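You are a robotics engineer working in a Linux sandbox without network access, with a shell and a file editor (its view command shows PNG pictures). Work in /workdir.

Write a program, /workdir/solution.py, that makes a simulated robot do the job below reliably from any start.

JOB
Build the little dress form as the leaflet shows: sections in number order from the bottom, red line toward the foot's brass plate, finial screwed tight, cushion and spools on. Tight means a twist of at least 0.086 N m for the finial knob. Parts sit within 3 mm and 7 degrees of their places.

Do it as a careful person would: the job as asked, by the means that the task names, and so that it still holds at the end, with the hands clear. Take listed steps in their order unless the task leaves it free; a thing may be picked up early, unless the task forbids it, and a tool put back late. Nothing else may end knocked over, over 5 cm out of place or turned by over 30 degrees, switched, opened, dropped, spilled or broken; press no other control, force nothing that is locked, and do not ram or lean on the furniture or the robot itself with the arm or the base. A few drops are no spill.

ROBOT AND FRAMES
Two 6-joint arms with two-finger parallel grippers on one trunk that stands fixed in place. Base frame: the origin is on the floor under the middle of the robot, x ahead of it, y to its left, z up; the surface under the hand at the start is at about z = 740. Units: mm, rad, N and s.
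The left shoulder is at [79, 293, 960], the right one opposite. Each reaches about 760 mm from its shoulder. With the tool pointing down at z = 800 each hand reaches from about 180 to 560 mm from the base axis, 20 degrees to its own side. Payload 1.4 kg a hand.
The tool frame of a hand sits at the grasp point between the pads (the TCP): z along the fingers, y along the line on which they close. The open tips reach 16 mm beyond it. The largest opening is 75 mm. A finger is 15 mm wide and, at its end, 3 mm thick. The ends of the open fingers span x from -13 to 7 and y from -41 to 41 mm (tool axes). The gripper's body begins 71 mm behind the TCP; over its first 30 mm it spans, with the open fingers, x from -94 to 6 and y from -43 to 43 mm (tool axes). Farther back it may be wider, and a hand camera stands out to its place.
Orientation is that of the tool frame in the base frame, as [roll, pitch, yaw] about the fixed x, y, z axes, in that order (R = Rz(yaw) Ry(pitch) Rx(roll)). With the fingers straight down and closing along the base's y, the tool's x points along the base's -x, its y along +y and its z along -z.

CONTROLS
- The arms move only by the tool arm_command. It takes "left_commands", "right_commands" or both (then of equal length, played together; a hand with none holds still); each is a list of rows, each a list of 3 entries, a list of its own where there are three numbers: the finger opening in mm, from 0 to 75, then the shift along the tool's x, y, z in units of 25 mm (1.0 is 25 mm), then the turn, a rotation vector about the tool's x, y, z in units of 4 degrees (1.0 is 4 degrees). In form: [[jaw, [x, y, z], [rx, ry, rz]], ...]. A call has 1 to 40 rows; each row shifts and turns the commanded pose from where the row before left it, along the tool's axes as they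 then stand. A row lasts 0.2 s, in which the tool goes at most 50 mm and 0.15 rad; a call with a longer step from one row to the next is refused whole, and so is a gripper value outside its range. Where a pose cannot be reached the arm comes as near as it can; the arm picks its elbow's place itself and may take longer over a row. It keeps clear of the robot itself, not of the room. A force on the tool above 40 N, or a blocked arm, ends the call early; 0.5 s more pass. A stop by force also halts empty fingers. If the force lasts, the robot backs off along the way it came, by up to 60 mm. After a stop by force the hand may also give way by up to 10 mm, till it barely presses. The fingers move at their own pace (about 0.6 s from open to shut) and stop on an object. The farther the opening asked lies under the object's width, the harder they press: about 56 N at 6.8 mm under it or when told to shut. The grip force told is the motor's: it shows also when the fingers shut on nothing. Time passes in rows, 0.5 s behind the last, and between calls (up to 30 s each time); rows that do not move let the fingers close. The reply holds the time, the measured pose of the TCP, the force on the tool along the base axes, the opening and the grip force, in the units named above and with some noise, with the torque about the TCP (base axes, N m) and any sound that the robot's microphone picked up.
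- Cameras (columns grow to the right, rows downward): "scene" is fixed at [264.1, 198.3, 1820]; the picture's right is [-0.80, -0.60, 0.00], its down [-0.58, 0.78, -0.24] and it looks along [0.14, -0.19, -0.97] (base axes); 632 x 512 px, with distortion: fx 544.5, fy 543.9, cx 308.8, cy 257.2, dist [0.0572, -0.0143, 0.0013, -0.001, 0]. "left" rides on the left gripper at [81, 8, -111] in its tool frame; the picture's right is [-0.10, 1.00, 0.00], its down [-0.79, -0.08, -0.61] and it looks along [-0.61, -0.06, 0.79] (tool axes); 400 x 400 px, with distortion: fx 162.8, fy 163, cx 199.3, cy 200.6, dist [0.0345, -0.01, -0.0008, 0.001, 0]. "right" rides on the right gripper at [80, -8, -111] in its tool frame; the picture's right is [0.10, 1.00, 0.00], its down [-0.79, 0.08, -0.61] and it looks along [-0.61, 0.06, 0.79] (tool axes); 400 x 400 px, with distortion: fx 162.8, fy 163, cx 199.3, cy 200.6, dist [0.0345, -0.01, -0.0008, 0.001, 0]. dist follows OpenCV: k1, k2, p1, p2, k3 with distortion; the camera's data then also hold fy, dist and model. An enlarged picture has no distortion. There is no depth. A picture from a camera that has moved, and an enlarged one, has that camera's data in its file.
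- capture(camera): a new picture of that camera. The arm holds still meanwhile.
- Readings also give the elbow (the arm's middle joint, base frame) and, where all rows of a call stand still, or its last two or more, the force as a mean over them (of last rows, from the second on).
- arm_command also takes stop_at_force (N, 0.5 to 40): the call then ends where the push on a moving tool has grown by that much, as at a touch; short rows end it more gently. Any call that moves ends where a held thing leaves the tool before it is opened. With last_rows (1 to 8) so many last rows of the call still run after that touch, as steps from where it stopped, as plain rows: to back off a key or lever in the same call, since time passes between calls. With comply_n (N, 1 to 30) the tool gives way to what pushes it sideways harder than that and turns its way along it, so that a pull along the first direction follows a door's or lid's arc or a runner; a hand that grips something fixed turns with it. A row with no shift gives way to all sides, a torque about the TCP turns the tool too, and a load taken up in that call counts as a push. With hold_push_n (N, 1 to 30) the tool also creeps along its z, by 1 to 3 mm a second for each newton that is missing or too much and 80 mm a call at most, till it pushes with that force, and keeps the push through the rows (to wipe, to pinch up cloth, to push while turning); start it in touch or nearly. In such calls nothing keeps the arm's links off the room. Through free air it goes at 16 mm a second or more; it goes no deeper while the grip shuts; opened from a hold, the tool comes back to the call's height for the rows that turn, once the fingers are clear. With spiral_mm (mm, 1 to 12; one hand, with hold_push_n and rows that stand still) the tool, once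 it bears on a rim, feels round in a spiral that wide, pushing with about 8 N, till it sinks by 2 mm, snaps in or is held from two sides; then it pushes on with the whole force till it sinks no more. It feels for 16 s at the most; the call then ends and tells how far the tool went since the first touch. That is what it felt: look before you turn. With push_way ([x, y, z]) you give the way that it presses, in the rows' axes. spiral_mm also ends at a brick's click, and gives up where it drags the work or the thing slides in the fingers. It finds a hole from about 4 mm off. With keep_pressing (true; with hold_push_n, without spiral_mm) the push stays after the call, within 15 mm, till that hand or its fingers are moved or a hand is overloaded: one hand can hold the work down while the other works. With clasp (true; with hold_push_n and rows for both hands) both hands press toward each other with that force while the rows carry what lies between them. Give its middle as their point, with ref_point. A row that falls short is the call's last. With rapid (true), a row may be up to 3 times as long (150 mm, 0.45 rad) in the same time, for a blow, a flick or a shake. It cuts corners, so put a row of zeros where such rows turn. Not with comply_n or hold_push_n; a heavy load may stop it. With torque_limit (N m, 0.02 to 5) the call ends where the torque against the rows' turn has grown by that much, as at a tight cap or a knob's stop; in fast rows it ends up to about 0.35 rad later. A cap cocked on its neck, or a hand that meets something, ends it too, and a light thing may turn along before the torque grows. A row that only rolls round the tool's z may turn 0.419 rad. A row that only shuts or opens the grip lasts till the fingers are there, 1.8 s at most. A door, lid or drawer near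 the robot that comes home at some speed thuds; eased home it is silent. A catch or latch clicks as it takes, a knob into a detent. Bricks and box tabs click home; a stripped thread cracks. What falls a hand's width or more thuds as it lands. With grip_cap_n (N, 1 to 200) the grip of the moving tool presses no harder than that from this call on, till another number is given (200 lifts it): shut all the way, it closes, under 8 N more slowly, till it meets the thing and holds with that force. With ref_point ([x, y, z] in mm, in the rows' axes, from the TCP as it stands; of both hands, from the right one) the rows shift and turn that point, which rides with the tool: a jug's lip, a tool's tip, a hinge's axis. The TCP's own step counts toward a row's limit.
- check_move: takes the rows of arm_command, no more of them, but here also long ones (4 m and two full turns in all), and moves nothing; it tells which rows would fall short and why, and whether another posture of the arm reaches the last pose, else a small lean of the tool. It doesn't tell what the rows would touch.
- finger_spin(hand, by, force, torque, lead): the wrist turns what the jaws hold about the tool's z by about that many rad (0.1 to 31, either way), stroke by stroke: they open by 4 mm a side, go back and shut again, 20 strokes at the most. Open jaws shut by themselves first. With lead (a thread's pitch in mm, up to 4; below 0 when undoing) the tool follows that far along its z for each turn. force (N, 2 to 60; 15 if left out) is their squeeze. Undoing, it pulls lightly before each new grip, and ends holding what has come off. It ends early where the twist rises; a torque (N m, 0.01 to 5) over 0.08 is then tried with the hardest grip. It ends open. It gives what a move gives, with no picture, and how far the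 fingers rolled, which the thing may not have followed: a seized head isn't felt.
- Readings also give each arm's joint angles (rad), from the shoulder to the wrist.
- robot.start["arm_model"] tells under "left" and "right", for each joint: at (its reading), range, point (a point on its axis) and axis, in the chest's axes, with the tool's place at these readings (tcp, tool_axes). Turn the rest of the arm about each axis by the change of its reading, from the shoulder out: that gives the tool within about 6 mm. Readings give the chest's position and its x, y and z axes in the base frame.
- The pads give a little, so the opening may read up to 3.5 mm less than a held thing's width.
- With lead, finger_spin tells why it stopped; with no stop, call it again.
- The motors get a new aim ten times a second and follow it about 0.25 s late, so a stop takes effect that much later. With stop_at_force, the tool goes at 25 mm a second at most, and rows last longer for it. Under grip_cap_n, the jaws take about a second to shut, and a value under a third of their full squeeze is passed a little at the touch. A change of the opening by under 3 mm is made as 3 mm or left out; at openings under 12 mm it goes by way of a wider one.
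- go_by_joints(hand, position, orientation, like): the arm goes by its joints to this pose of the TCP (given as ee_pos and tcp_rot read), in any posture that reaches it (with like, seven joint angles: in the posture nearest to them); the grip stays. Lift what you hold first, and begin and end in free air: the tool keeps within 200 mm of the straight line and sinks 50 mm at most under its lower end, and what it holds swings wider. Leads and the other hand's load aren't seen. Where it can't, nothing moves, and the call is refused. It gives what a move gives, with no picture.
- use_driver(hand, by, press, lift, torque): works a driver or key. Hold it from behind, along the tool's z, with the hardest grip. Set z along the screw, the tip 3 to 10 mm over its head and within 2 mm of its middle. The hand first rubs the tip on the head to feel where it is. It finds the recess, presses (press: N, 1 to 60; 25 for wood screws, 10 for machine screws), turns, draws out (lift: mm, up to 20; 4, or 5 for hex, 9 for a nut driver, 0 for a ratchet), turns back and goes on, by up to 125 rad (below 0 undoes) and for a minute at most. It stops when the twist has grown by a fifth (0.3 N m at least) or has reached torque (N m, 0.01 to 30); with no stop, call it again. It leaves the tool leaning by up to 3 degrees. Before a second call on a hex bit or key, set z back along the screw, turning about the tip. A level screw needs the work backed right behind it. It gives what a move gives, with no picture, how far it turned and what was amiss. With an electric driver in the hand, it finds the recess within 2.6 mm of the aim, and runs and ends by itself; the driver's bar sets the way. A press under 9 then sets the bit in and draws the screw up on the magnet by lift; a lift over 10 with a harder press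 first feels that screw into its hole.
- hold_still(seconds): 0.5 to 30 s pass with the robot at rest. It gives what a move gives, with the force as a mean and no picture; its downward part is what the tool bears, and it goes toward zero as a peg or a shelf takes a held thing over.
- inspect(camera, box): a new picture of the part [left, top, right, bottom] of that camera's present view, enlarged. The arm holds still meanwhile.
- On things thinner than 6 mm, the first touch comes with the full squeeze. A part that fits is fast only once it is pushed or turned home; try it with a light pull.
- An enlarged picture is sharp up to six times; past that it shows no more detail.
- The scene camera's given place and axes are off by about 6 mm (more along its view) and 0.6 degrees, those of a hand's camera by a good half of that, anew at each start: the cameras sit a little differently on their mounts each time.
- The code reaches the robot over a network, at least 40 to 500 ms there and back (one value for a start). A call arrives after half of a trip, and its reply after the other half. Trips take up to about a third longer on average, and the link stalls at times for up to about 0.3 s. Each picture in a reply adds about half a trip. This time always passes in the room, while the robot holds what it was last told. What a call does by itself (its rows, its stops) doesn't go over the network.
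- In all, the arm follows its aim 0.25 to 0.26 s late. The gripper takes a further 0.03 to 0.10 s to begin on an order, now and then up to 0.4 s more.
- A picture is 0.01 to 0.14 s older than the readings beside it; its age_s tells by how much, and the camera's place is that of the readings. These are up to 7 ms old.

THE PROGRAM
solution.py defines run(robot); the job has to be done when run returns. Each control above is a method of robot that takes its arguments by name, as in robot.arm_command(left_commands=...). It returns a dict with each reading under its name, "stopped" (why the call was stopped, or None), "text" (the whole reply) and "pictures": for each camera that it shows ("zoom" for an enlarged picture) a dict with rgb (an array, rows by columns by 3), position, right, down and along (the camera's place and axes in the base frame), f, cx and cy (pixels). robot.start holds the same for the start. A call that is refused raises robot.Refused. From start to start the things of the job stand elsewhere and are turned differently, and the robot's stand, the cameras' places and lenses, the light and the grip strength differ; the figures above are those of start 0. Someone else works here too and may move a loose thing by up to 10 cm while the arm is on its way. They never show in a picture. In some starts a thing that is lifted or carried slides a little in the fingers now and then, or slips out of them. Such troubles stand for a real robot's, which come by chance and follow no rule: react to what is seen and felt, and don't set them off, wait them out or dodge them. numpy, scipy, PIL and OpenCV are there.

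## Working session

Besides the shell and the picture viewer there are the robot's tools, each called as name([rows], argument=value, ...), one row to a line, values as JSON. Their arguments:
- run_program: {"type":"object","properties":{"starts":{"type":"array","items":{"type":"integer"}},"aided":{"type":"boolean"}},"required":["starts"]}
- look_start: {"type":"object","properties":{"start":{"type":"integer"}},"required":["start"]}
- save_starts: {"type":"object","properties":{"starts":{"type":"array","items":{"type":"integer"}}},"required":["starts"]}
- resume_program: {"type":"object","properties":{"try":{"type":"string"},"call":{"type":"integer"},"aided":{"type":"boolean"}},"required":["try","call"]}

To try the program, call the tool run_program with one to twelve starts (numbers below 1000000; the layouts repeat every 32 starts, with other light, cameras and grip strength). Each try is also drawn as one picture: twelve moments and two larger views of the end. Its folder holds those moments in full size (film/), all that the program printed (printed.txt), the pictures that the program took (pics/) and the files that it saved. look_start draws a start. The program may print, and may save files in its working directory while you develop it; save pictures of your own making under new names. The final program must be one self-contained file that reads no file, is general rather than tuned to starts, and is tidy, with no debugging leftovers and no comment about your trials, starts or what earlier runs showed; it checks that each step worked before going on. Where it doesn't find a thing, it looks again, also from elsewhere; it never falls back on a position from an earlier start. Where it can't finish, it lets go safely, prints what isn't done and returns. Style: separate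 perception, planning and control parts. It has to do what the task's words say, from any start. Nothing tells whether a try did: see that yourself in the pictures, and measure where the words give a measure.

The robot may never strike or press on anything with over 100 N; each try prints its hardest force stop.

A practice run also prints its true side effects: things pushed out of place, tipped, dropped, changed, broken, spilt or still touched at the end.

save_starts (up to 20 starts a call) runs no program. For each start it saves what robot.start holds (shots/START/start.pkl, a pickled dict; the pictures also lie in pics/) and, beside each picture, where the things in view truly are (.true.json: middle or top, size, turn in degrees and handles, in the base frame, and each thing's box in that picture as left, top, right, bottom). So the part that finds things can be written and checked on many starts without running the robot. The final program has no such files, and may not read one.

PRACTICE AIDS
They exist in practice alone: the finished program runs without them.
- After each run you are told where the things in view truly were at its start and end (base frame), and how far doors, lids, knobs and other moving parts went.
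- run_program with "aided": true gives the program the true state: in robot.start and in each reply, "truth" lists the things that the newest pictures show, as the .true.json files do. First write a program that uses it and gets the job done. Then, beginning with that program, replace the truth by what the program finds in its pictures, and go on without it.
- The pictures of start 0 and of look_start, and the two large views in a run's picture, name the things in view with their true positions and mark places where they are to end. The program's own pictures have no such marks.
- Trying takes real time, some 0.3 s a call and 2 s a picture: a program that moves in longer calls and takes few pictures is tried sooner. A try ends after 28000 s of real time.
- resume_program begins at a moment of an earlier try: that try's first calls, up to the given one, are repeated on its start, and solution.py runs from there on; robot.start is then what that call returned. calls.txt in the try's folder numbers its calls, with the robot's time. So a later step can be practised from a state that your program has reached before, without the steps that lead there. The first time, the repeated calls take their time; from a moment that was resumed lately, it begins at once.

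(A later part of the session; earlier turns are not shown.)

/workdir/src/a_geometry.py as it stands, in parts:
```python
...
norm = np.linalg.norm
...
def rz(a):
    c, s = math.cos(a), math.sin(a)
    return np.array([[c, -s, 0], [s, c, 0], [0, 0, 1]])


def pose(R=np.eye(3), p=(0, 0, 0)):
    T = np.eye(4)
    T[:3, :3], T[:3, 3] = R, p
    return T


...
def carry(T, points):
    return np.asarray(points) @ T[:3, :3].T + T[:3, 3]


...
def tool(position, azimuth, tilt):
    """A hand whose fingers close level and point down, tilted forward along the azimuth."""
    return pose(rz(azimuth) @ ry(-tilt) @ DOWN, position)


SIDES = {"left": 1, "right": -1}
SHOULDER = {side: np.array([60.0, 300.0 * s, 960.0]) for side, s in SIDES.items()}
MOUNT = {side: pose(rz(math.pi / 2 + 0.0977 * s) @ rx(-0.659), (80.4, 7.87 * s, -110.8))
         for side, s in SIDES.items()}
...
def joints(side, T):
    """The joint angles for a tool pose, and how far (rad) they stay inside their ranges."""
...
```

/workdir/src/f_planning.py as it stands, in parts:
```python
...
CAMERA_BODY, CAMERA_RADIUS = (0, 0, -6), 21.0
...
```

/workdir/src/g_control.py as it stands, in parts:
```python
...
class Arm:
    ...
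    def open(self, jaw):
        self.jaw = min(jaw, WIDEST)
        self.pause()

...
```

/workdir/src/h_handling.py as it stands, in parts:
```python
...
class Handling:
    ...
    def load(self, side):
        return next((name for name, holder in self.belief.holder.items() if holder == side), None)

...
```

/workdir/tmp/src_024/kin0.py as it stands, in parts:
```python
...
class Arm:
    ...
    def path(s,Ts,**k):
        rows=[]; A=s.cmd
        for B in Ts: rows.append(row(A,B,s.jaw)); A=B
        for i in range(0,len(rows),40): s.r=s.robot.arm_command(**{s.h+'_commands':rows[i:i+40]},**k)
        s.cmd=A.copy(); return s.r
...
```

```bash
cd /workdir && grep -c "again" runs/025_start*/log.txt | tr '\n' ' '; grep -c "gripped" runs/025_start*/log.txt | tr '\n' ' '; echo; grep -h "again" runs/025_start*/log.txt | awk '{print $5}' | sort | uniq -c; for s in 0 7; do echo == $s; grep -nE "=====|SETBACK|STOPPED|hoist|gripped|plan|down|lifted" runs/025_start$s/log.txt | head -60 | cut -c1-170; done
```

```text
runs/025_start0/log.txt:7 runs/025_start1/log.txt:6 runs/025_start12/log.txt:2 runs/025_start13/log.txt:5 runs/025_start14/log.txt:9 runs/025_start15/log.txt:4 runs/025_start2/log.txt:6 runs/025_start4/log.txt:1 runs/025_start5/log.txt:4 runs/025_start7/log.txt:8 runs/025_start8/log.txt:6 runs/025_start9/log.txt:2 runs/025_start0/log.txt:6 runs/025_start1/log.txt:7 runs/025_start12/log.txt:5 runs/025_start13/log.txt:5 runs/025_start14/log.txt:5 runs/025_start15/log.txt:5 runs/025_start2/log.txt:5 runs/025_start4/log.txt:6 runs/025_start5/log.txt:5 runs/025_start7/log.txt:7 runs/025_start8/log.txt:6 runs/025_start9/log.txt:6 
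      5 ease
     55 glide
== 0
151:[c105 p59 t126] ===== stage hem board 
152:[c105 p59 t126] plan hem board False right 4.26 0.38 
166:[c115 p62 t153] gripped hem board gap 55.20 width 56.00 force [-0.6  0.3  1.8] moved [-2.6  1.2 -0.4] 
168:[c117 p63 t155] lifted hem board gap 55.20 force [ 1.7  0.8 -2.1] slid [ 0.4 -0.1  0.3 -0.3 -0.   0.2] 
173:[c123 p65 t169] down [-1.  -0.8 -0.3] [-0.3 -0.3  2.7] 
175:[c126 p66 t172] ===== stage section 3 
176:[c126 p66 t172] plan section 3 False right 4.56 0.38 
188:[c136 p69 t194] gripped section 3 gap 53.00 width 53.88 force [ 0.3  0.3 -0.4] moved [0.7 0.5 0.6] 
190:[c138 p70 t195] lifted section 3 gap 53.00 force [ 0.3  0.6 -0.8] slid [-0.5  0.   0.2  0.1 -0.   0.2] 
196:[c144 p72 t211] down [-0.1 -0.8 -0.6] [-1.1  1.5  5.1] 
198:[c147 p73 t214] ===== place_foot foot 
199:[c147 p73 t214] plan foot True left 1.35 0.38 
203:[c152 p74 t224] SETBACK the foot isn't where it was 
206:[c154 p75 t226] ===== find foot 
222:[c164 p81 t236] ===== place_foot foot 
223:[c164 p81 t236] plan foot True left 1.88 0.68 
231:[c174 p84 t256] gripped foot gap 19.90 width 20.00 force [0.  0.2 1.2] moved [-0.5  0.6  0.2] 
232:[c177 p84 t262] STOPPED arm_command stopped in row 6 (left hand): the arm was blocked; the commanded pose is now the measured one 
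233:[c177 p84 t262] SETBACK stopped in row 6 (left hand): the arm was blocked; the commanded pose is now the measured one 
234:[c179 p84 t267] STOPPED arm_command stopped in row 14 (left hand): the arm was blocked; the commanded pose is now the measured one 
235:[c179 p84 t267] SETBACK stopped in row 14 (left hand): the arm was blocked; the commanded pose is now the measured one 
241:[c191 p87 t288] down [-0.6  0.8  1.9] [ 1.6 -0.4 -1.4] 
243:[c194 p88 t292] ===== place_foot foot 
244:[c194 p88 t292] plan foot True left 1.60 0.38 
256:[c203 p91 t311] gripped foot gap 19.90 width 20.00 force [0.4 0.4 1. ] moved [ 0.6 -0.9  0.9] 
257:[c206 p91 t316] hoist 11.50 [ 1.  -1.   7.1] [  0.1   0.1 -11.6] 
258:[c207 p91 t317] hoist 12.93 [-4.7  2.9 -6. ] [ -0.5   0.3 -11.5] 
259:[c208 p91 t319] hoist 11.73 [-0.4  0.1 -2.7] [ 0.2 -0.1 -9.4] 
261:[c209 p92 t319] lifted foot gap 19.90 force [ 0.2 -0.1 -9.4] slid [0.5 0.  1.7 0.4 0.2 0.2] 
267:[c217 p94 t334] down [0.3 0.5 0.7] [ 0.4 -1.3 -2.8] 
269:[c220 p95 t338] ===== make_handy blue spool 
270:[c220 p95 t338] plan blue spool True right 1.80 0.38 
271:[c220 p95 t338] ===== make_handy pole 
272:[c220 p95 t338] plan pole True left 2.21 0.38 
273:[c220 p95 t338] plan blue spool True right 1.80 0.38 
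281:[c230 p98 t365] gripped blue spool gap 28.40 width 28.76 force [-0.5 -0.2  0.8] moved [-0.7  0.5  2. ] 
283:[c232 p99 t367] lifted blue spool gap 28.40 force [ 0.   0.3 -1.9] slid [ 0.6  0.2  2.5  0.1 -0.2 -0. ] 
411:[c347 p137 t679] down [-0.3 -1.3 -0.7] [-0.2 -0.3  0.8] 
413:[c350 p138 t683] plan pole True left 2.21 0.38 
424:[c364 p141 t708] gripped pole gap 10.90 width 11.40 force [-1.7 -1.2 -0.5] moved [0.6 1.8 0.4] 
426:[c366 p142 t710] lifted pole gap 10.90 force [-0.2 -0.2 -1.9] slid [ 2.5  0.5  1.8  0.2 -0.8 -1.1] 
557:[c493 p182 t1074] down [-2.4 -0.4 -0.4] [0.3 0.9 3.9] 
== 7
156:[c119 p73 t116] ===== stage cushion 
157:[c119 p73 t116] plan cushion False left 3.53 0.38 
166:[c127 p76 t137] gripped cushion gap 56.90 width 57.80 force [-0.2  0.6  2.9] moved [ 1.  -1.2  1.1] 
168:[c129 p77 t139] lifted cushion gap 56.90 force [ 0.1 -0.1 -1.9] slid [ 0.4 -0.9  1.  -0.4  0.  -0. ] 
173:[c135 p79 t151] down [-0.4  0.4  0.3] [ 0.9 -0.8  0. ] 
175:[c138 p80 t154] ===== stage finial 
176:[c138 p80 t154] plan finial False right 3.82 0.38 
186:[c149 p83 t177] gripped finial gap 27.30 width 28.00 force [0.6 1.3 0.3] moved [0.2 0.6 1.3] 
188:[c151 p84 t178] lifted finial gap 27.30 force [ 0.8 -0.1 -1.5] slid [-0.2 -0.1  0.9  0.  -0.  -0. ] 
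198:[c157 p86 t189] down [-0.6  1.3 -0.7] [0.2 0.  3.8] 
200:[c160 p87 t193] ===== place_foot foot 
201:[c160 p87 t193] plan foot True right 9.65 0.58 
211:[c170 p90 t211] gripped foot gap 20.00 width 20.00 force [-5.3 -1.1  1. ] moved [ 0.4 -1.2  0.5] 
212:[c173 p90 t216] STOPPED arm_command stopped in row 6 (right hand): the arm was blocked; the commanded pose is now the measured one 
213:[c173 p90 t216] SETBACK stopped in row 6 (right hand): the arm was blocked; the commanded pose is now the measured one 
214:[c175 p90 t221] STOPPED arm_command stopped in row 13 (right hand): the arm was blocked; the commanded pose is now the measured one 
215:[c175 p90 t221] SETBACK stopped in row 13 (right hand): the arm was blocked; the commanded pose is now the measured one 
231:[c189 p93 t251] down [0.8 1.6 0.4] [ 2.1 -1.2  0. ] 
233:[c192 p94 t255] ===== place_foot foot 
234:[c192 p94 t255] plan foot True right 2.46 0.25 
242:[c202 p97 t273] gripped foot gap 20.00 width 20.00 force [-2.3  1.6  0.6] moved [ 1.7  0.2 -0.1] 
243:[c205 p97 t277] hoist 11.50 [0.1 0.8 5.1] [ -3.    0.9 -11. ] 
244:[c206 p97 t278] hoist 12.52 [-5.3  1.  -4.7] [  6.1  -4.2 -11.1] 
246:[c207 p98 t278] lifted foot gap 20.00 force [  6.1  -4.2 -11.1] slid [ 0.   0.1  0.5 -0.3 -0.2  0. ] 
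250:[c218 p100 t306] down [-1.  -2.7 -1.4] [ 1.9  2.4 -0.6] 
252:[c221 p101 t310] ===== make_handy pole 
253:[c221 p101 t310] plan pole True left 2.17 0.38 
254:[c221 p101 t310] ===== make_handy blue spool 
255:[c221 p101 t310] plan blue spool True None inf None 
256:[c221 p101 t310] plan blue spool False right 7.09 0.97 
265:[c233 p104 t338] gripped blue spool gap 27.80 width 29.10 force [4.  0.  0.2] moved [-0.1  1.6  3. ] 
267:[c235 p105 t340] lifted blue spool gap 27.80 force [-2.4  1.  -1.3] slid [ 0.3  0.   2.2  0.2  0.3 -0. ] 
271:[c241 p107 t351] down [0.3 1.1 0.3] [-2.7  1.6  1. ] 
273:[c244 p108 t354] ===== make_handy blue spool 
274:[c244 p108 t354] plan blue spool True right 1.84 0.38 
275:[c244 p108 t354] plan blue spool True right 1.84 0.38 
283:[c254 p111 t377] gripped blue spool gap 28.30 width 28.64 force [-1.2 -0.6 -0.7] moved [-1.3 -0.2  0.3] 
285:[c256 p112 t379] lifted blue spool gap 28.30 force [-1.1  1.5 -0.6] slid [-0.2 -0.  -0.1 -0.2 -0.1 -0. ] 
391:[c360 p144 t663] down [-1.3 -0.8 -0.8] [ 0.9 -0.1 -0.3] 
393:[c363 p145 t666] plan pole True left 2.17 0.38 
402:[c373 p148 t685] gripped pole gap 10.90 width 11.40 force [-0.6  0.   1.3] moved [-1.1 -0.1 -0.2] 
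404:[c375 p149 t686] lifted pole gap 10.90 force [ 0.8 -0.2 -1.2] slid [ 1.3  1.2  1.8  0.6 -0.4 -0.4] 
497:[c470 p177 t945] down [ 0.6 -0.1 -0.5] [-0.4  0.   3.9] 
```

```bash
cd /workdir && python3 - <<'E'
import pickle,numpy as np
for s in (2,12,8):
    L=pickle.load(open(f'runs/025_start{s}/log.pkl','rb'))
    print('start',s)
    for i,(n,k,r) in enumerate(L):
        if r.get('truth') and i>300:
            d={t['name']:t for t in r['truth']}
            if 'turned pole' in d and 'iron foot' in d and i%2==1:
                p,f=d['turned pole'],d['iron foot']
                print(i,n,p['centre'],p['yaw'],p.get('size'),p.get('tilt'),'|',f['centre'],f['yaw'], [k for k in p if k not in('name','centre','yaw','size','box')] if i<320 else '')
E
```

```text
start 2
301 arm_command [693.0, 352.0, 786.0] -66.0 [24.0, 24.0, 93.0] 0 | [348.0, -7.0, 763.0] -91.0 ['tilt', 'foot_top_z']
303 arm_command [693.0, 352.0, 786.0] -66.0 [24.0, 24.0, 93.0] 0 | [348.0, -7.0, 763.0] -91.0 ['tilt', 'foot_top_z']
305 arm_command [693.0, 352.0, 786.0] -66.0 [24.0, 24.0, 93.0] 0 | [348.0, -7.0, 763.0] -91.0 ['tilt', 'foot_top_z']
307 arm_command [697.0, 352.0, 787.0] -66.0 [24.0, 24.0, 93.0] 1 | [348.0, -7.0, 763.0] -91.0 ['tilt', 'foot_top_z']
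309 inspect [694.0, 351.0, 807.0] -66.0 [24.0, 24.0, 93.0] 1 | [348.0, -7.0, 763.0] -91.0 ['tilt', 'foot_top_z']
311 go_by_joints [348.0, -4.0, 843.0] 179.0 [24.0, 24.0, 93.0] 1 | [348.0, -7.0, 763.0] -91.0 ['tilt', 'foot_top_z']
313 inspect [348.0, -4.0, 843.0] 179.0 [24.0, 24.0, 93.0] 1 | [348.0, -7.0, 763.0] -91.0 ['tilt', 'foot_top_z']
315 inspect [348.0, -8.0, 825.0] 180.0 [24.0, 24.0, 93.0] 1 | [348.0, -7.0, 763.0] -91.0 ['tilt', 'foot_top_z']
317 inspect [349.0, -6.0, 823.0] -180.0 [24.0, 24.0, 93.0] 1 | [348.0, -7.0, 763.0] -91.0 ['tilt', 'foot_top_z']
319 inspect [349.0, -6.0, 824.0] -179.0 [24.0, 24.0, 93.0] 1 | [348.0, -7.0, 763.0] -91.0 ['tilt', 'foot_top_z']
321 arm_command [346.0, -7.0, 826.0] -179.0 [24.0, 24.0, 93.0] 1 | [348.0, -7.0, 763.0] -91.0 
323 inspect [347.0, -6.0, 825.0] -179.0 [24.0, 24.0, 93.0] 1 | [348.0, -7.0, 763.0] -91.0 
325 inspect [349.0, -8.0, 826.0] -178.0 [24.0, 24.0, 93.0] 1 | [348.0, -7.0, 763.0] -91.0 
327 arm_command [347.0, -6.0, 825.0] -178.0 [24.0, 24.0, 93.0] 1 | [348.0, -7.0, 763.0] -91.0 
329 inspect [349.0, -5.0, 823.0] -178.0 [24.0, 24.0, 93.0] 1 | [348.0, -7.0, 763.0] -91.0 
331 inspect [349.0, -7.0, 825.0] -178.0 [24.0, 24.0, 93.0] 0 | [348.0, -7.0, 763.0] -91.0 
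333 inspect [349.0, -6.0, 825.0] -177.0 [24.0, 24.0, 93.0] 1 | [348.0, -7.0, 763.0] -91.0 
335 inspect [349.0, -7.0, 826.0] -178.0 [24.0, 24.0, 93.0] 1 | [348.0, -7.0, 763.0] -91.0 
337 arm_command [348.0, -7.0, 816.0] -178.0 [24.0, 24.0, 93.0] 0 | [348.0, -7.0, 763.0] -91.0 
339 arm_command [348.0, -7.0, 812.0] -178.0 [24.0, 24.0, 93.0] 1 | [348.0, -7.0, 763.0] -91.0 
341 arm_command [347.0, -6.0, 825.0] -177.0 [24.0, 24.0, 93.0] 0 | [348.0, -7.0, 763.0] -91.0 
343 arm_command [349.0, -7.0, 825.0] -178.0 [24.0, 24.0, 93.0] 0 | [348.0, -7.0, 763.0] -91.0 
345 arm_command [348.0, -7.0, 816.0] -178.0 [24.0, 24.0, 93.0] 1 | [348.0, -7.0, 763.0] -91.0 
347 arm_command [346.0, -5.0, 825.0] -177.0 [24.0, 24.0, 93.0] 1 | [348.0, -7.0, 763.0] -91.0 
349 inspect [348.0, -6.0, 825.0] -177.0 [24.0, 24.0, 93.0] 1 | [348.0, -7.0, 763.0] -91.0 
351 arm_command [348.0, -7.0, 816.0] -178.0 [24.0, 24.0, 93.0] 1 | [348.0, -7.0, 763.0] -91.0 
353 arm_command [348.0, -7.0, 816.0] -178.0 [24.0, 24.0, 93.0] 0 | [348.0, -7.0, 763.0] -91.0 
355 arm_command [350.0, -7.0, 826.0] -177.0 [24.0, 24.0, 93.0] 1 | [348.0, -7.0, 763.0] -91.0 
357 arm_command [350.0, -8.0, 827.0] -178.0 [24.0, 24.0, 93.0] 0 | [348.0, -7.0, 763.0] -91.0 
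359 arm_command [346.0, -6.0, 823.0] -177.0 [24.0, 24.0, 93.0] 1 | [348.0, -7.0, 763.0] -91.0 
361 arm_command [347.0, -8.0, 825.0] -177.0 [24.0, 24.0, 93.0] 1 | [348.0, -7.0, 763.0] -91.0 
363 arm_command [348.0, -7.0, 816.0] -177.0 [24.0, 24.0, 93.0] 0 | [348.0, -7.0, 763.0] -91.0 
365 arm_command [345.0, -5.0, 827.0] -177.0 [24.0, 24.0, 93.0] 1 | [348.0, -7.0, 763.0] -91.0 
367 inspect [348.0, -5.0, 826.0] -177.0 [24.0, 24.0, 93.0] 1 | [348.0, -7.0, 763.0] -91.0 
369 inspect [348.0, -7.0, 824.0] -177.0 [24.0, 24.0, 93.0] 1 | [348.0, -7.0, 763.0] -91.0 
371 arm_command [348.0, -7.0, 816.0] -177.0 [24.0, 24.0, 93.0] 1 | [348.0, -7.0, 763.0] -91.0 
373 arm_command [349.0, -7.0, 824.0] -177.0 [24.0, 24.0, 93.0] 0 | [348.0, -7.0, 763.0] -91.0 
375 arm_command [347.0, -7.0, 818.0] -177.0 [24.0, 24.0, 93.0] 1 | [348.0, -7.0, 763.0] -91.0 
377 arm_command [348.0, -6.0, 817.0] -177.0 [24.0, 24.0, 93.0] 1 | [348.0, -7.0, 763.0] -91.0 
379 arm_command [347.0, -7.0, 826.0] -177.0 [24.0, 24.0, 93.0] 1 | [348.0, -7.0, 763.0] -91.0 
381 inspect [348.0, -6.0, 825.0] -177.0 [24.0, 24.0, 93.0] 1 | [348.0, -7.0, 763.0] -91.0 
383 arm_command [348.0, -7.0, 816.0] -177.0 [24.0, 24.0, 93.0] 1 | [348.0, -7.0, 763.0] -91.0 
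385 arm_command [347.0, -8.0, 828.0] -177.0 [24.0, 24.0, 93.0] 0 | [348.0, -7.0, 763.0] -91.0 
387 arm_command [347.0, -7.0, 823.0] -177.0 [24.0, 24.0, 93.0] 0 | [348.0, -7.0, 763.0] -91.0 
389 arm_command [348.0, -7.0, 816.0] -177.0 [24.0, 24.0, 93.0] 1 | [348.0, -7.0, 763.0] -91.0 
391 arm_command [348.0, -7.0, 816.0] -177.0 [24.0, 24.0, 93.0] 1 | [348.0, -7.0, 763.0] -91.0 
393 arm_command [347.0, -5.0, 824.0] -177.0 [24.0, 24.0, 93.0] 1 | [348.0, -7.0, 763.0] -91.0 
395 inspect [349.0, -6.0, 824.0] -177.0 [24.0, 24.0, 93.0] 1 | [348.0, -7.0, 763.0] -91.0 
397 inspect [348.0, -7.0, 824.0] -177.0 [24.0, 24.0, 93.0] 1 | [348.0, -7.0, 763.0] -91.0 
399 arm_command [348.0, -7.0, 816.0] -177.0 [24.0, 24.0, 93.0] 1 | [348.0, -7.0, 763.0] -91.0 
401 arm_command [347.0, -10.0, 825.0] -177.0 [24.0, 24.0, 93.0] 0 | [348.0, -7.0, 763.0] -91.0 
403 arm_command [348.0, -7.0, 825.0] -177.0 [24.0, 24.0, 93.0] 1 | [348.0, -7.0, 763.0] -91.0 
405 arm_command [348.0, -7.0, 816.0] -177.0 [24.0, 24.0, 93.0] 1 | [348.0, -7.0, 763.0] -91.0 
407 arm_command [349.0, -5.0, 826.0] -176.0 [24.0, 24.0, 93.0] 1 | [348.0, -7.0, 763.0] -91.0 
409 inspect [349.0, -7.0, 825.0] -177.0 [24.0, 24.0, 93.0] 1 | [348.0, -7.0, 763.0] -91.0 
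411 arm_command [348.0, -7.0, 816.0] -177.0 [24.0, 24.0, 93.0] 0 | [348.0, -7.0, 763.0] -91.0 
413 arm_command [348.0, -7.0, 816.0] -177.0 [24.0, 24.0, 93.0] 0 | [348.0, -7.0, 763.0] -91.0 
415 arm_command [349.0, -7.0, 825.0] -177.0 [24.0, 24.0, 93.0] 0 | [348.0, -7.0, 763.0] -91.0 
417 arm_command [347.0, -7.0, 817.0] -177.0 [24.0, 24.0, 93.0] 1 | [348.0, -7.0, 763.0] -91.0 
419 arm_command [348.0, -7.0, 827.0] -177.0 [24.0, 24.0, 93.0] 1 | [348.0, -7.0, 763.0] -91.0 
421 inspect [348.0, -7.0, 826.0] -177.0 [24.0, 24.0, 93.0] 0 | [348.0, -7.0, 763.0] -91.0 
423 arm_command [348.0, -7.0, 816.0] -177.0 [24.0, 24.0, 93.0] 1 | [348.0, -7.0, 763.0] -91.0 
425 arm_command [348.0, -7.0, 816.0] -177.0 [24.0, 24.0, 93.0] 1 | [348.0, -7.0, 763.0] -91.0 
427 arm_command [348.0, -5.0, 826.0] -176.0 [24.0, 24.0, 93.0] 1 | [348.0, -7.0, 763.0] -91.0 
429 inspect [348.0, -6.0, 871.0] -176.0 [24.0, 24.0, 93.0] 1 | [348.0, -7.0, 763.0] -91.0 
431 go_by_joints [503.0, 214.0, 808.0] -118.0 [24.0, 24.0, 93.0] 1 | [348.0, -7.0, 763.0] -91.0 
433 inspect [503.0, 214.0, 808.0] -118.0 [24.0, 24.0, 93.0] 1 | [348.0, -7.0, 763.0] -91.0 
435 arm_command [507.0, 214.0, 786.0] -120.0 [24.0, 24.0, 93.0] 0 | [348.0, -7.0, 763.0] -91.0 
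437 arm_command [507.0, 215.0, 786.0] -120.0 [24.0, 24.0, 93.0] 0 | [348.0, -7.0, 763.0] -91.0 
439 arm_command [507.0, 215.0, 786.0] -120.0 [24.0, 24.0, 93.0] 0 | [348.0, -7.0, 763.0] -91.0 
start 12
301 arm_command [476.0, 372.0, 786.0] 65.0 [24.0, 24.0, 93.0] 0 | [344.0, -2.0, 763.0] -90.0 ['tilt', 'foot_top_z']
303 arm_command [476.0, 372.0, 786.0] 65.0 [24.0, 24.0, 93.0] 0 | [344.0, -2.0, 763.0] -90.0 ['tilt', 'foot_top_z']
319 capture [476.0, 372.0, 786.0] 65.0 [24.0, 24.0, 93.0] 0 | [344.0, -2.0, 763.0] -90.0 ['tilt', 'foot_top_z']
321 arm_command [476.0, 372.0, 786.0] 65.0 [24.0, 24.0, 93.0] 0 | [344.0, -2.0, 763.0] -90.0 
323 arm_command [476.0, 372.0, 787.0] 66.0 [24.0, 24.0, 93.0] 0 | [344.0, -2.0, 763.0] -90.0 
325 inspect [477.0, 372.0, 809.0] 66.0 [24.0, 24.0, 93.0] 0 | [344.0, -2.0, 763.0] -90.0 
327 go_by_joints [341.0, 1.0, 844.0] 0.0 [24.0, 24.0, 93.0] 1 | [344.0, -2.0, 763.0] -90.0 
329 inspect [341.0, 1.0, 844.0] 0.0 [24.0, 24.0, 93.0] 1 | [344.0, -2.0, 763.0] -90.0 
331 inspect [342.0, -3.0, 825.0] 0.0 [24.0, 24.0, 93.0] 1 | [344.0, -2.0, 763.0] -90.0 
333 inspect [345.0, -2.0, 825.0] 1.0 [24.0, 24.0, 93.0] 1 | [344.0, -2.0, 763.0] -90.0 
335 inspect [344.0, -1.0, 825.0] 2.0 [24.0, 24.0, 93.0] 1 | [344.0, -2.0, 763.0] -90.0 
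337 inspect [344.0, -2.0, 825.0] 1.0 [24.0, 24.0, 93.0] 1 | [344.0, -2.0, 763.0] -90.0 
339 arm_command [343.0, -2.0, 826.0] 2.0 [24.0, 24.0, 93.0] 1 | [344.0, -2.0, 763.0] -90.0 
341 inspect [345.0, -2.0, 825.0] 2.0 [24.0, 24.0, 93.0] 1 | [344.0, -2.0, 763.0] -90.0 
343 inspect [344.0, -3.0, 825.0] 2.0 [24.0, 24.0, 93.0] 1 | [344.0, -2.0, 763.0] -90.0 
345 arm_command [341.0, -1.0, 826.0] 2.0 [24.0, 24.0, 93.0] 1 | [344.0, -2.0, 763.0] -90.0 
347 inspect [344.0, -2.0, 827.0] 2.0 [24.0, 24.0, 93.0] 1 | [344.0, -2.0, 763.0] -90.0 
349 arm_command [344.0, -3.0, 810.0] 2.0 [24.0, 24.0, 93.0] 1 | [344.0, -2.0, 763.0] -90.0 
351 arm_command [344.0, -2.0, 825.0] 2.0 [24.0, 24.0, 93.0] 1 | [344.0, -2.0, 763.0] -90.0 
353 arm_command [344.0, -3.0, 810.0] 2.0 [24.0, 24.0, 93.0] 1 | [344.0, -2.0, 763.0] -90.0 
355 arm_command [345.0, -2.0, 826.0] 2.0 [24.0, 24.0, 93.0] 1 | [344.0, -2.0, 763.0] -90.0 
357 arm_command [344.0, -1.0, 824.0] 3.0 [24.0, 24.0, 93.0] 1 | [344.0, -2.0, 763.0] -90.0 
359 arm_command [345.0, -2.0, 824.0] 3.0 [24.0, 24.0, 93.0] 1 | [344.0, -2.0, 763.0] -90.0 
361 arm_command [344.0, -3.0, 815.0] 2.0 [24.0, 24.0, 93.0] 1 | [344.0, -2.0, 763.0] -90.0 
363 arm_command [341.0, -1.0, 825.0] 3.0 [24.0, 24.0, 93.0] 1 | [344.0, -2.0, 763.0] -90.0 
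365 inspect [343.0, -2.0, 825.0] 3.0 [24.0, 24.0, 93.0] 1 | [344.0, -2.0, 763.0] -90.0 
367 arm_command [344.0, -3.0, 813.0] 3.0 [24.0, 24.0, 93.0] 1 | [344.0, -2.0, 763.0] -90.0 
369 arm_command [343.0, -3.0, 824.0] 3.0 [24.0, 24.0, 93.0] 1 | [344.0, -2.0, 763.0] -90.0 
371 arm_command [344.0, -3.0, 825.0] 3.0 [24.0, 24.0, 93.0] 1 | [344.0, -2.0, 763.0] -90.0 
373 arm_command [344.0, -2.0, 814.0] 3.0 [24.0, 24.0, 93.0] 0 | [344.0, -2.0, 763.0] -90.0 
375 arm_command [343.0, 0.0, 825.0] 3.0 [24.0, 24.0, 93.0] 1 | [344.0, -2.0, 763.0] -90.0 
377 inspect [345.0, -3.0, 824.0] 3.0 [24.0, 24.0, 93.0] 1 | [344.0, -2.0, 763.0] -90.0 
379 arm_command [344.0, -3.0, 816.0] 3.0 [24.0, 24.0, 93.0] 1 | [344.0, -2.0, 763.0] -90.0 
381 arm_command [344.0, -3.0, 814.0] 3.0 [24.0, 24.0, 93.0] 1 | [344.0, -2.0, 763.0] -90.0 
383 arm_command [344.0, -2.0, 824.0] 3.0 [24.0, 24.0, 93.0] 1 | [344.0, -2.0, 763.0] -90.0 
385 arm_command [344.0, -3.0, 816.0] 3.0 [24.0, 24.0, 93.0] 1 | [344.0, -2.0, 763.0] -90.0 
387 arm_command [344.0, -3.0, 827.0] 3.0 [24.0, 24.0, 93.0] 1 | [344.0, -2.0, 763.0] -90.0 
389 inspect [344.0, -5.0, 825.0] 3.0 [24.0, 24.0, 93.0] 0 | [344.0, -2.0, 763.0] -90.0 
391 inspect [343.0, -1.0, 824.0] 3.0 [24.0, 24.0, 93.0] 1 | [344.0, -2.0, 763.0] -90.0 
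393 inspect [345.0, -2.0, 825.0] 4.0 [24.0, 24.0, 93.0] 1 | [344.0, -2.0, 763.0] -90.0 
395 inspect [343.0, -2.0, 823.0] 3.0 [24.0, 24.0, 93.0] 1 | [344.0, -2.0, 763.0] -90.0 
397 arm_command [343.0, -2.0, 816.0] 3.0 [24.0, 24.0, 93.0] 1 | [344.0, -2.0, 763.0] -90.0 
399 arm_command [343.0, -2.0, 816.0] 3.0 [24.0, 24.0, 93.0] 1 | [344.0, -2.0, 763.0] -90.0 
401 arm_command [343.0, -2.0, 825.0] 3.0 [24.0, 24.0, 93.0] 1 | [344.0, -2.0, 763.0] -90.0 
403 arm_command [344.0, -2.0, 816.0] 3.0 [24.0, 24.0, 93.0] 1 | [344.0, -2.0, 763.0] -90.0 
405 arm_command [343.0, -1.0, 826.0] 3.0 [24.0, 24.0, 93.0] 1 | [344.0, -2.0, 763.0] -90.0 
407 inspect [343.0, -2.0, 826.0] 3.0 [24.0, 24.0, 93.0] 1 | [344.0, -2.0, 763.0] -90.0 
409 inspect [344.0, -2.0, 824.0] 3.0 [24.0, 24.0, 93.0] 1 | [344.0, -2.0, 763.0] -90.0 
411 arm_command [342.0, -3.0, 828.0] 3.0 [24.0, 24.0, 93.0] 1 | [344.0, -2.0, 763.0] -90.0 
413 inspect [344.0, -2.0, 825.0] 3.0 [24.0, 24.0, 93.0] 1 | [344.0, -2.0, 763.0] -90.0 
415 arm_command [344.0, -2.0, 816.0] 3.0 [24.0, 24.0, 93.0] 1 | [344.0, -2.0, 763.0] -90.0 
417 arm_command [344.0, -3.0, 816.0] 3.0 [24.0, 24.0, 93.0] 1 | [344.0, -2.0, 763.0] -90.0 
419 arm_command [343.0, -3.0, 825.0] 3.0 [24.0, 24.0, 93.0] 1 | [344.0, -2.0, 763.0] -90.0 
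421 arm_command [344.0, -3.0, 816.0] 3.0 [24.0, 24.0, 93.0] 1 | [344.0, -2.0, 763.0] -90.0 
423 arm_command [344.0, -3.0, 826.0] 3.0 [24.0, 24.0, 93.0] 1 | [344.0, -2.0, 763.0] -90.0 
425 inspect [344.0, -4.0, 824.0] 3.0 [24.0, 24.0, 93.0] 1 | [344.0, -2.0, 763.0] -90.0 
427 inspect [343.0, -2.0, 823.0] 3.0 [24.0, 24.0, 93.0] 1 | [344.0, -2.0, 763.0] -90.0 
429 inspect [345.0, -2.0, 824.0] 3.0 [24.0, 24.0, 93.0] 1 | [344.0, -2.0, 763.0] -90.0 
431 inspect [345.0, -2.0, 825.0] 3.0 [24.0, 24.0, 93.0] 1 | [344.0, -2.0, 763.0] -90.0 
433 arm_command [344.0, -2.0, 816.0] 3.0 [24.0, 24.0, 93.0] 1 | [344.0, -2.0, 763.0] -90.0 
435 arm_command [344.0, -2.0, 816.0] 3.0 [24.0, 24.0, 93.0] 1 | [344.0, -2.0, 763.0] -90.0 
437 arm_command [343.0, -2.0, 827.0] 3.0 [24.0, 24.0, 93.0] 1 | [344.0, -2.0, 763.0] -90.0 
439 inspect [343.0, -2.0, 873.0] 3.0 [24.0, 24.0, 93.0] 1 | [344.0, -2.0, 763.0] -90.0 
441 go_by_joints [337.0, 273.0, 808.0] 77.0 [24.0, 24.0, 93.0] 1 | [344.0, -2.0, 763.0] -90.0 
443 inspect [337.0, 274.0, 808.0] 77.0 [24.0, 24.0, 93.0] 1 | [344.0, -2.0, 763.0] -90.0 
445 arm_command [341.0, 278.0, 786.0] 77.0 [24.0, 24.0, 93.0] 0 | [344.0, -2.0, 763.0] -90.0 
447 arm_command [341.0, 278.0, 786.0] 77.0 [24.0, 24.0, 93.0] 0 | [344.0, -2.0, 763.0] -90.0 
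449 arm_command [341.0, 278.0, 786.0] 77.0 [24.0, 24.0, 93.0] 0 | [344.0, -2.0, 763.0] -90.0 
start 8
301 arm_command [443.0, 152.0, 786.0] -176.0 [24.0, 24.0, 93.0] 0 | [347.0, 5.0, 763.0] -90.0 ['tilt', 'foot_top_z']
303 arm_command [443.0, 152.0, 786.0] -176.0 [24.0, 24.0, 93.0] 0 | [347.0, 5.0, 763.0] -90.0 ['tilt', 'foot_top_z']
305 arm_command [443.0, 152.0, 786.0] -176.0 [24.0, 24.0, 93.0] 0 | [347.0, 5.0, 763.0] -90.0 ['tilt', 'foot_top_z']
307 arm_command [443.0, 152.0, 786.0] -176.0 [24.0, 24.0, 93.0] 0 | [347.0, 5.0, 763.0] -90.0 ['tilt', 'foot_top_z']
309 arm_command [443.0, 152.0, 786.0] -176.0 [24.0, 24.0, 93.0] 0 | [347.0, 5.0, 763.0] -90.0 ['tilt', 'foot_top_z']
311 arm_command [443.0, 152.0, 786.0] -176.0 [24.0, 24.0, 93.0] 0 | [347.0, 5.0, 763.0] -89.0 ['tilt', 'foot_top_z']
313 inspect [443.0, 152.0, 786.0] -176.0 [24.0, 24.0, 93.0] 0 | [347.0, 5.0, 763.0] -89.0 ['tilt', 'foot_top_z']
315 inspect [443.0, 152.0, 786.0] -176.0 [24.0, 24.0, 93.0] 0 | [347.0, 5.0, 763.0] -89.0 ['tilt', 'foot_top_z']
317 arm_command [443.0, 152.0, 786.0] -176.0 [24.0, 24.0, 93.0] 0 | [347.0, 5.0, 763.0] -89.0 ['tilt', 'foot_top_z']
319 inspect [443.0, 152.0, 786.0] -176.0 [24.0, 24.0, 93.0] 0 | [347.0, 5.0, 763.0] -89.0 ['tilt', 'foot_top_z']
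321 arm_command [443.0, 152.0, 786.0] -176.0 [24.0, 24.0, 93.0] 0 | [347.0, 5.0, 763.0] -89.0 
323 arm_command [443.0, 152.0, 786.0] -176.0 [24.0, 24.0, 93.0] 0 | [347.0, 5.0, 763.0] -89.0 
325 arm_command [443.0, 152.0, 786.0] -176.0 [24.0, 24.0, 93.0] 0 | [347.0, 5.0, 763.0] -89.0 
327 inspect [443.0, 152.0, 786.0] -176.0 [24.0, 24.0, 93.0] 0 | [347.0, 5.0, 763.0] -89.0 
329 go_by_joints [443.0, 152.0, 786.0] -176.0 [24.0, 24.0, 93.0] 0 | [347.0, 5.0, 763.0] -89.0 
331 inspect [443.0, 152.0, 786.0] -176.0 [24.0, 24.0, 93.0] 0 | [347.0, 5.0, 763.0] -89.0 
333 arm_command [443.0, 152.0, 786.0] -176.0 [24.0, 24.0, 93.0] 0 | [347.0, 5.0, 763.0] -89.0 
335 arm_command [443.0, 152.0, 786.0] -176.0 [24.0, 24.0, 93.0] 0 | [347.0, 5.0, 763.0] -89.0 
337 inspect [443.0, 152.0, 786.0] -176.0 [24.0, 24.0, 93.0] 0 | [347.0, 5.0, 763.0] -89.0 
339 go_by_joints [443.0, 152.0, 786.0] -176.0 [24.0, 24.0, 93.0] 0 | [347.0, 5.0, 763.0] -89.0 
341 go_by_joints [443.0, 152.0, 786.0] -176.0 [24.0, 24.0, 93.0] 0 | [347.0, 5.0, 763.0] -89.0 
343 capture [443.0, 152.0, 786.0] -176.0 [24.0, 24.0, 93.0] 0 | [347.0, 5.0, 763.0] -89.0 
345 arm_command [443.0, 152.0, 786.0] -176.0 [24.0, 24.0, 93.0] 0 | [347.0, 5.0, 763.0] -89.0 
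347 arm_command [443.0, 152.0, 786.0] -176.0 [24.0, 24.0, 93.0] 0 | [347.0, 5.0, 763.0] -89.0 
349 arm_command [444.0, 152.0, 787.0] -176.0 [24.0, 24.0, 93.0] 0 | [347.0, 5.0, 763.0] -89.0 
351 inspect [444.0, 152.0, 808.0] -175.0 [24.0, 24.0, 93.0] 0 | [347.0, 5.0, 763.0] -89.0 
353 go_by_joints [350.0, 8.0, 843.0] 92.0 [24.0, 24.0, 93.0] 1 | [347.0, 5.0, 763.0] -89.0 
355 inspect [350.0, 8.0, 843.0] 92.0 [24.0, 24.0, 93.0] 1 | [347.0, 5.0, 763.0] -89.0 
357 inspect [345.0, 5.0, 823.0] 92.0 [24.0, 24.0, 93.0] 1 | [347.0, 5.0, 763.0] -89.0 
359 inspect [347.0, 6.0, 824.0] 93.0 [24.0, 24.0, 93.0] 1 | [347.0, 5.0, 763.0] -89.0 
361 inspect [349.0, 4.0, 827.0] 93.0 [24.0, 24.0, 93.0] 1 | [347.0, 5.0, 763.0] -89.0 
363 inspect [345.0, 5.0, 822.0] 93.0 [24.0, 24.0, 93.0] 1 | [347.0, 5.0, 763.0] -89.0 
365 arm_command [346.0, 5.0, 816.0] 93.0 [24.0, 24.0, 93.0] 1 | [347.0, 5.0, 763.0] -89.0 
367 arm_command [347.0, 4.0, 824.0] 93.0 [24.0, 24.0, 93.0] 1 | [347.0, 5.0, 763.0] -89.0 
369 arm_command [347.0, 5.0, 816.0] 93.0 [24.0, 24.0, 93.0] 0 | [347.0, 5.0, 763.0] -89.0 
371 arm_command [345.0, 6.0, 827.0] 93.0 [24.0, 24.0, 93.0] 1 | [347.0, 5.0, 763.0] -89.0 
373 inspect [348.0, 3.0, 827.0] 93.0 [24.0, 24.0, 93.0] 1 | [347.0, 5.0, 763.0] -89.0 
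375 inspect [347.0, 5.0, 824.0] 93.0 [24.0, 24.0, 93.0] 1 | [347.0, 5.0, 763.0] -89.0 
377 arm_command [347.0, 5.0, 816.0] 93.0 [24.0, 24.0, 93.0] 0 | [347.0, 5.0, 763.0] -89.0 
379 arm_command [347.0, 5.0, 815.0] 93.0 [24.0, 24.0, 93.0] 0 | [347.0, 5.0, 763.0] -89.0 
381 arm_command [345.0, 6.0, 825.0] 93.0 [24.0, 24.0, 93.0] 1 | [347.0, 5.0, 763.0] -89.0 
383 arm_command [348.0, 4.0, 825.0] 93.0 [24.0, 24.0, 93.0] 0 | [347.0, 5.0, 763.0] -89.0 
385 arm_command [349.0, 5.0, 824.0] 93.0 [24.0, 24.0, 93.0] 1 | [347.0, 5.0, 763.0] -89.0 
387 arm_command [345.0, 4.0, 825.0] 93.0 [24.0, 24.0, 93.0] 0 | [347.0, 5.0, 763.0] -89.0 
389 arm_command [347.0, 5.0, 812.0] 93.0 [24.0, 24.0, 93.0] 0 | [347.0, 5.0, 763.0] -89.0 
391 arm_command [348.0, 5.0, 826.0] 93.0 [24.0, 24.0, 93.0] 1 | [347.0, 5.0, 763.0] -89.0 
393 arm_command [346.0, 6.0, 825.0] 93.0 [24.0, 24.0, 93.0] 1 | [347.0, 5.0, 763.0] -89.0 
395 arm_command [349.0, 6.0, 824.0] 93.0 [24.0, 24.0, 93.0] 1 | [347.0, 5.0, 763.0] -89.0 
397 arm_command [347.0, 5.0, 824.0] 93.0 [24.0, 24.0, 93.0] 1 | [347.0, 5.0, 763.0] -89.0 
399 arm_command [347.0, 4.0, 816.0] 93.0 [24.0, 24.0, 93.0] 1 | [347.0, 5.0, 763.0] -89.0 
401 arm_command [344.0, 6.0, 826.0] 93.0 [24.0, 24.0, 93.0] 1 | [347.0, 5.0, 763.0] -89.0 
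403 inspect [346.0, 4.0, 827.0] 93.0 [24.0, 24.0, 93.0] 1 | [347.0, 5.0, 763.0] -89.0 
405 inspect [348.0, 3.0, 824.0] 93.0 [24.0, 24.0, 93.0] 1 | [347.0, 5.0, 763.0] -89.0 
407 inspect [347.0, 5.0, 823.0] 93.0 [24.0, 24.0, 93.0] 1 | [347.0, 5.0, 763.0] -89.0 
409 arm_command [347.0, 5.0, 816.0] 93.0 [24.0, 24.0, 93.0] 1 | [347.0, 5.0, 763.0] -89.0 
411 arm_command [348.0, 6.0, 826.0] 93.0 [24.0, 24.0, 93.0] 1 | [347.0, 5.0, 763.0] -89.0 
413 arm_command [348.0, 5.0, 824.0] 93.0 [24.0, 24.0, 93.0] 1 | [347.0, 5.0, 763.0] -89.0 
415 arm_command [346.0, 4.0, 823.0] 93.0 [24.0, 24.0, 93.0] 1 | [347.0, 5.0, 763.0] -89.0 
417 arm_command [347.0, 5.0, 825.0] 93.0 [24.0, 24.0, 93.0] 1 | [347.0, 5.0, 763.0] -89.0 
419 arm_command [347.0, 4.0, 812.0] 93.0 [24.0, 24.0, 93.0] 1 | [347.0, 5.0, 763.0] -89.0 
421 arm_command [346.0, 6.0, 824.0] 93.0 [24.0, 24.0, 93.0] 0 | [347.0, 5.0, 763.0] -89.0 
423 arm_command [348.0, 6.0, 826.0] 94.0 [24.0, 24.0, 93.0] 1 | [347.0, 5.0, 763.0] -89.0 
425 arm_command [347.0, 4.0, 824.0] 94.0 [24.0, 24.0, 93.0] 1 | [347.0, 5.0, 763.0] -89.0 
427 arm_command [347.0, 4.0, 818.0] 94.0 [24.0, 24.0, 93.0] 0 | [347.0, 5.0, 763.0] -89.0 
429 arm_command [346.0, 5.0, 826.0] 93.0 [24.0, 24.0, 93.0] 1 | [347.0, 5.0, 763.0] -89.0 
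431 inspect [348.0, 4.0, 824.0] 94.0 [24.0, 24.0, 93.0] 1 | [347.0, 5.0, 763.0] -89.0 
433 inspect [346.0, 4.0, 825.0] 93.0 [24.0, 24.0, 93.0] 1 | [347.0, 5.0, 763.0] -89.0 
435 inspect [345.0, 5.0, 825.0] 93.0 [24.0, 24.0, 93.0] 1 | [347.0, 5.0, 763.0] -89.0 
437 inspect [348.0, 5.0, 825.0] 93.0 [24.0, 24.0, 93.0] 1 | [347.0, 5.0, 763.0] -89.0 
439 arm_command [346.0, 6.0, 825.0] 93.0 [24.0, 24.0, 93.0] 1 | [347.0, 5.0, 763.0] -89.0 
441 inspect [349.0, 4.0, 825.0] 93.0 [24.0, 24.0, 93.0] 0 | [347.0, 5.0, 763.0] -89.0 
443 inspect [347.0, 6.0, 824.0] 93.0 [24.0, 24.0, 93.0] 1 | [347.0, 5.0, 763.0] -89.0 
445 inspect [348.0, 5.0, 827.0] 93.0 [24.0, 24.0, 93.0] 1 | [347.0, 5.0, 763.0] -89.0 
447 inspect [344.0, 5.0, 823.0] 93.0 [24.0, 24.0, 93.0] 1 | [347.0, 5.0, 763.0] -89.0 
449 arm_command [347.0, 4.0, 813.0] 94.0 [24.0, 24.0, 93.0] 1 | [347.0, 5.0, 763.0] -89.0 
451 arm_command [346.0, 3.0, 824.0] 93.0 [24.0, 24.0, 93.0] 1 | [347.0, 5.0, 763.0] -89.0 
453 arm_command [345.0, 6.0, 823.0] 94.0 [24.0, 24.0, 93.0] 1 | [347.0, 5.0, 763.0] -89.0 
455 arm_command [348.0, 4.0, 825.0] 94.0 [24.0, 24.0, 93.0] 1 | [347.0, 5.0, 763.0] -89.0 
457 arm_command [346.0, 3.0, 828.0] 94.0 [24.0, 24.0, 93.0] 1 | [347.0, 5.0, 763.0] -89.0 
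459 arm_command [347.0, 4.0, 816.0] 94.0 [24.0, 24.0, 93.0] 1 | [347.0, 5.0, 763.0] -89.0 
461 arm_command [346.0, 5.0, 825.0] 94.0 [24.0, 24.0, 93.0] 1 | [347.0, 5.0, 763.0] -89.0 
463 inspect [347.0, 5.0, 824.0] 94.0 [24.0, 24.0, 93.0] 1 | [347.0, 5.0, 763.0] -89.0 
465 arm_command [348.0, 5.0, 828.0] 94.0 [24.0, 24.0, 93.0] 1 | [347.0, 5.0, 763.0] -89.0 
467 inspect [347.0, 3.0, 825.0] 94.0 [24.0, 24.0, 93.0] 1 | [347.0, 5.0, 763.0] -89.0 
469 inspect [346.0, 6.0, 824.0] 94.0 [24.0, 24.0, 93.0] 1 | [347.0, 5.0, 763.0] -89.0 
471 inspect [348.0, 5.0, 824.0] 94.0 [24.0, 24.0, 93.0] 1 | [347.0, 5.0, 763.0] -89.0 
473 inspect [348.0, 4.0, 826.0] 94.0 [24.0, 24.0, 93.0] 1 | [347.0, 5.0, 763.0] -89.0 
475 arm_command [347.0, 5.0, 816.0] 94.0 [24.0, 24.0, 93.0] 1 | [347.0, 5.0, 763.0] -89.0 
477 arm_command [347.0, 5.0, 816.0] 94.0 [24.0, 24.0, 93.0] 1 | [347.0, 5.0, 763.0] -89.0 
479 arm_command [346.0, 5.0, 824.0] 94.0 [24.0, 24.0, 93.0] 1 | [347.0, 5.0, 763.0] -89.0 
481 arm_command [347.0, 5.0, 825.0] 94.0 [24.0, 24.0, 93.0] 1 | [347.0, 5.0, 763.0] -89.0 
483 arm_command [347.0, 5.0, 816.0] 94.0 [24.0, 24.0, 93.0] 0 | [347.0, 5.0, 763.0] -89.0 
485 arm_command [345.0, 7.0, 826.0] 94.0 [24.0, 24.0, 93.0] 1 | [347.0, 5.0, 763.0] -89.0 
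487 inspect [347.0, 5.0, 824.0] 94.0 [24.0, 24.0, 93.0] 1 | [347.0, 5.0, 763.0] -89.0 
489 arm_command [347.0, 5.0, 816.0] 94.0 [24.0, 24.0, 93.0] 0 | [347.0, 5.0, 763.0] -89.0 
491 arm_command [347.0, 5.0, 816.0] 94.0 [24.0, 24.0, 93.0] 1 | [347.0, 5.0, 763.0] -89.0 
493 arm_command [347.0, 6.0, 827.0] 94.0 [24.0, 24.0, 93.0] 1 | [347.0, 5.0, 763.0] -89.0 
495 inspect [346.0, 7.0, 873.0] 94.0 [24.0, 24.0, 93.0] 1 | [347.0, 5.0, 763.0] -89.0 
497 go_by_joints [416.0, 340.0, 808.0] -172.0 [24.0, 24.0, 93.0] 1 | [347.0, 5.0, 763.0] -89.0 
499 inspect [416.0, 341.0, 808.0] -172.0 [24.0, 24.0, 93.0] 1 | [347.0, 5.0, 763.0] -89.0 
501 arm_command [421.0, 345.0, 786.0] -171.0 [24.0, 24.0, 93.0] 0 | [347.0, 5.0, 763.0] -89.0 
503 arm_command [420.0, 345.0, 786.0] -171.0 [24.0, 24.0, 93.0] 0 | [347.0, 5.0, 763.0] -89.0 
505 arm_command [420.0, 345.0, 786.0] -171.0 [24.0, 24.0, 93.0] 0 | [347.0, 5.0, 763.0] -89.0 
```

```bash
cd /workdir
python3 - <<'E'
import sys; sys.path.insert(0,'src')
from f_planning import *
import json,glob
def reach(h,t,roll=0,m=0.03):
    for r in np.arange(800,500,-1.):
        c,s=math.cos(t),math.sin(t)
        T=tool([60+r-10*s-c,300,740+h+16*c+7*s],0,t)@pose(rz(roll))
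        if joints('left',T)[1]>m: return r, carry(T@MOUNT['left'],CAMERA_BODY)[2]-740
for h in (3,10,14,22,26,40):
    print(h,[(t,*np.round(reach(h,t)).astype(int).tolist()) for t in (0.76,0.87,0.92,0.97,1.03,1.1,1.2,1.3)])
print('roll',[(t,reach(20,t,1.57)[0]) for t in (0.8,0.9,1.0,1.1,1.2,1.3)])
for s in range(16):
    tr=json.load(open(glob.glob(f'shots/{s}/pics/*scene*.true.json')[0]))
    tr=tr if isinstance(tr,list) else tr.get('things',tr)
    rows=[]
    for t in tr:
        c=np.array(t.get('centre') or t.get('top')); r=min(norm(c[:2]-SHOULDER[k][:2]) for k in SIDES)
        if r>670 or t['name']=='iron foot': rows.append((t['name'][:9],int(r)))
    print(s,rows)
E
```

```text
3 [(0.76, 674, 45), (0.87, 696, 29), (0.92, 706, 21), (0.97, 714, 14), (1.03, 724, 5), (1.1, 733, -6), (1.2, 745, -21), (1.3, 753, -36)]
10 [(0.76, 674, 52), (0.87, 696, 36), (0.92, 706, 28), (0.97, 715, 21), (1.03, 724, 12), (1.1, 734, 1), (1.2, 746, -14), (1.3, 754, -29)]
14 [(0.76, 674, 56), (0.87, 696, 40), (0.92, 706, 32), (0.97, 715, 25), (1.03, 724, 16), (1.1, 735, 5), (1.2, 746, -10), (1.3, 755, -25)]
22 [(0.76, 674, 64), (0.87, 696, 48), (0.92, 706, 40), (0.97, 715, 33), (1.03, 725, 24), (1.1, 735, 13), (1.2, 747, -2), (1.3, 756, -17)]
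26 [(0.76, 673, 68), (0.87, 696, 52), (0.92, 706, 44), (0.97, 715, 37), (1.03, 725, 28), (1.1, 735, 17), (1.2, 748, 2), (1.3, 757, -13)]
40 [(0.76, 673, 82), (0.87, 696, 66), (0.92, 706, 58), (0.97, 715, 51), (1.03, 725, 42), (1.1, 736, 31), (1.2, 749, 16), (1.3, 759, 1)]
roll [(0.8, np.float64(711.0)), (0.9, np.float64(727.0)), (1.0, np.float64(739.0)), (1.1, np.float64(749.0)), (1.2, np.float64(755.0)), (1.3, np.float64(757.0))]
0 [('iron foot', 535)]
1 [('iron foot', 569)]
2 [('iron foot', 508), ('short thr', 687)]
3 [('iron foot', 450), ('turned po', 720), ('belly sec', 671), ('waist sec', 720)]
4 [('iron foot', 501)]
5 [('iron foot', 474)]
6 [('iron foot', 493)]
7 [('iron foot', 606), ('shoulder ', 683), ('short thr', 711)]
8 [('iron foot', 480)]
9 [('iron foot', 535)]
10 [('iron foot', 446)]
11 [('iron foot', 546), ('turned po', 677)]
12 [('iron foot', 529)]
13 [('iron foot', 508), ('bust sect', 703)]
14 [('iron foot', 546), ('pin cushi', 706), ('turned po', 683)]
15 [('iron foot', 554)]
```

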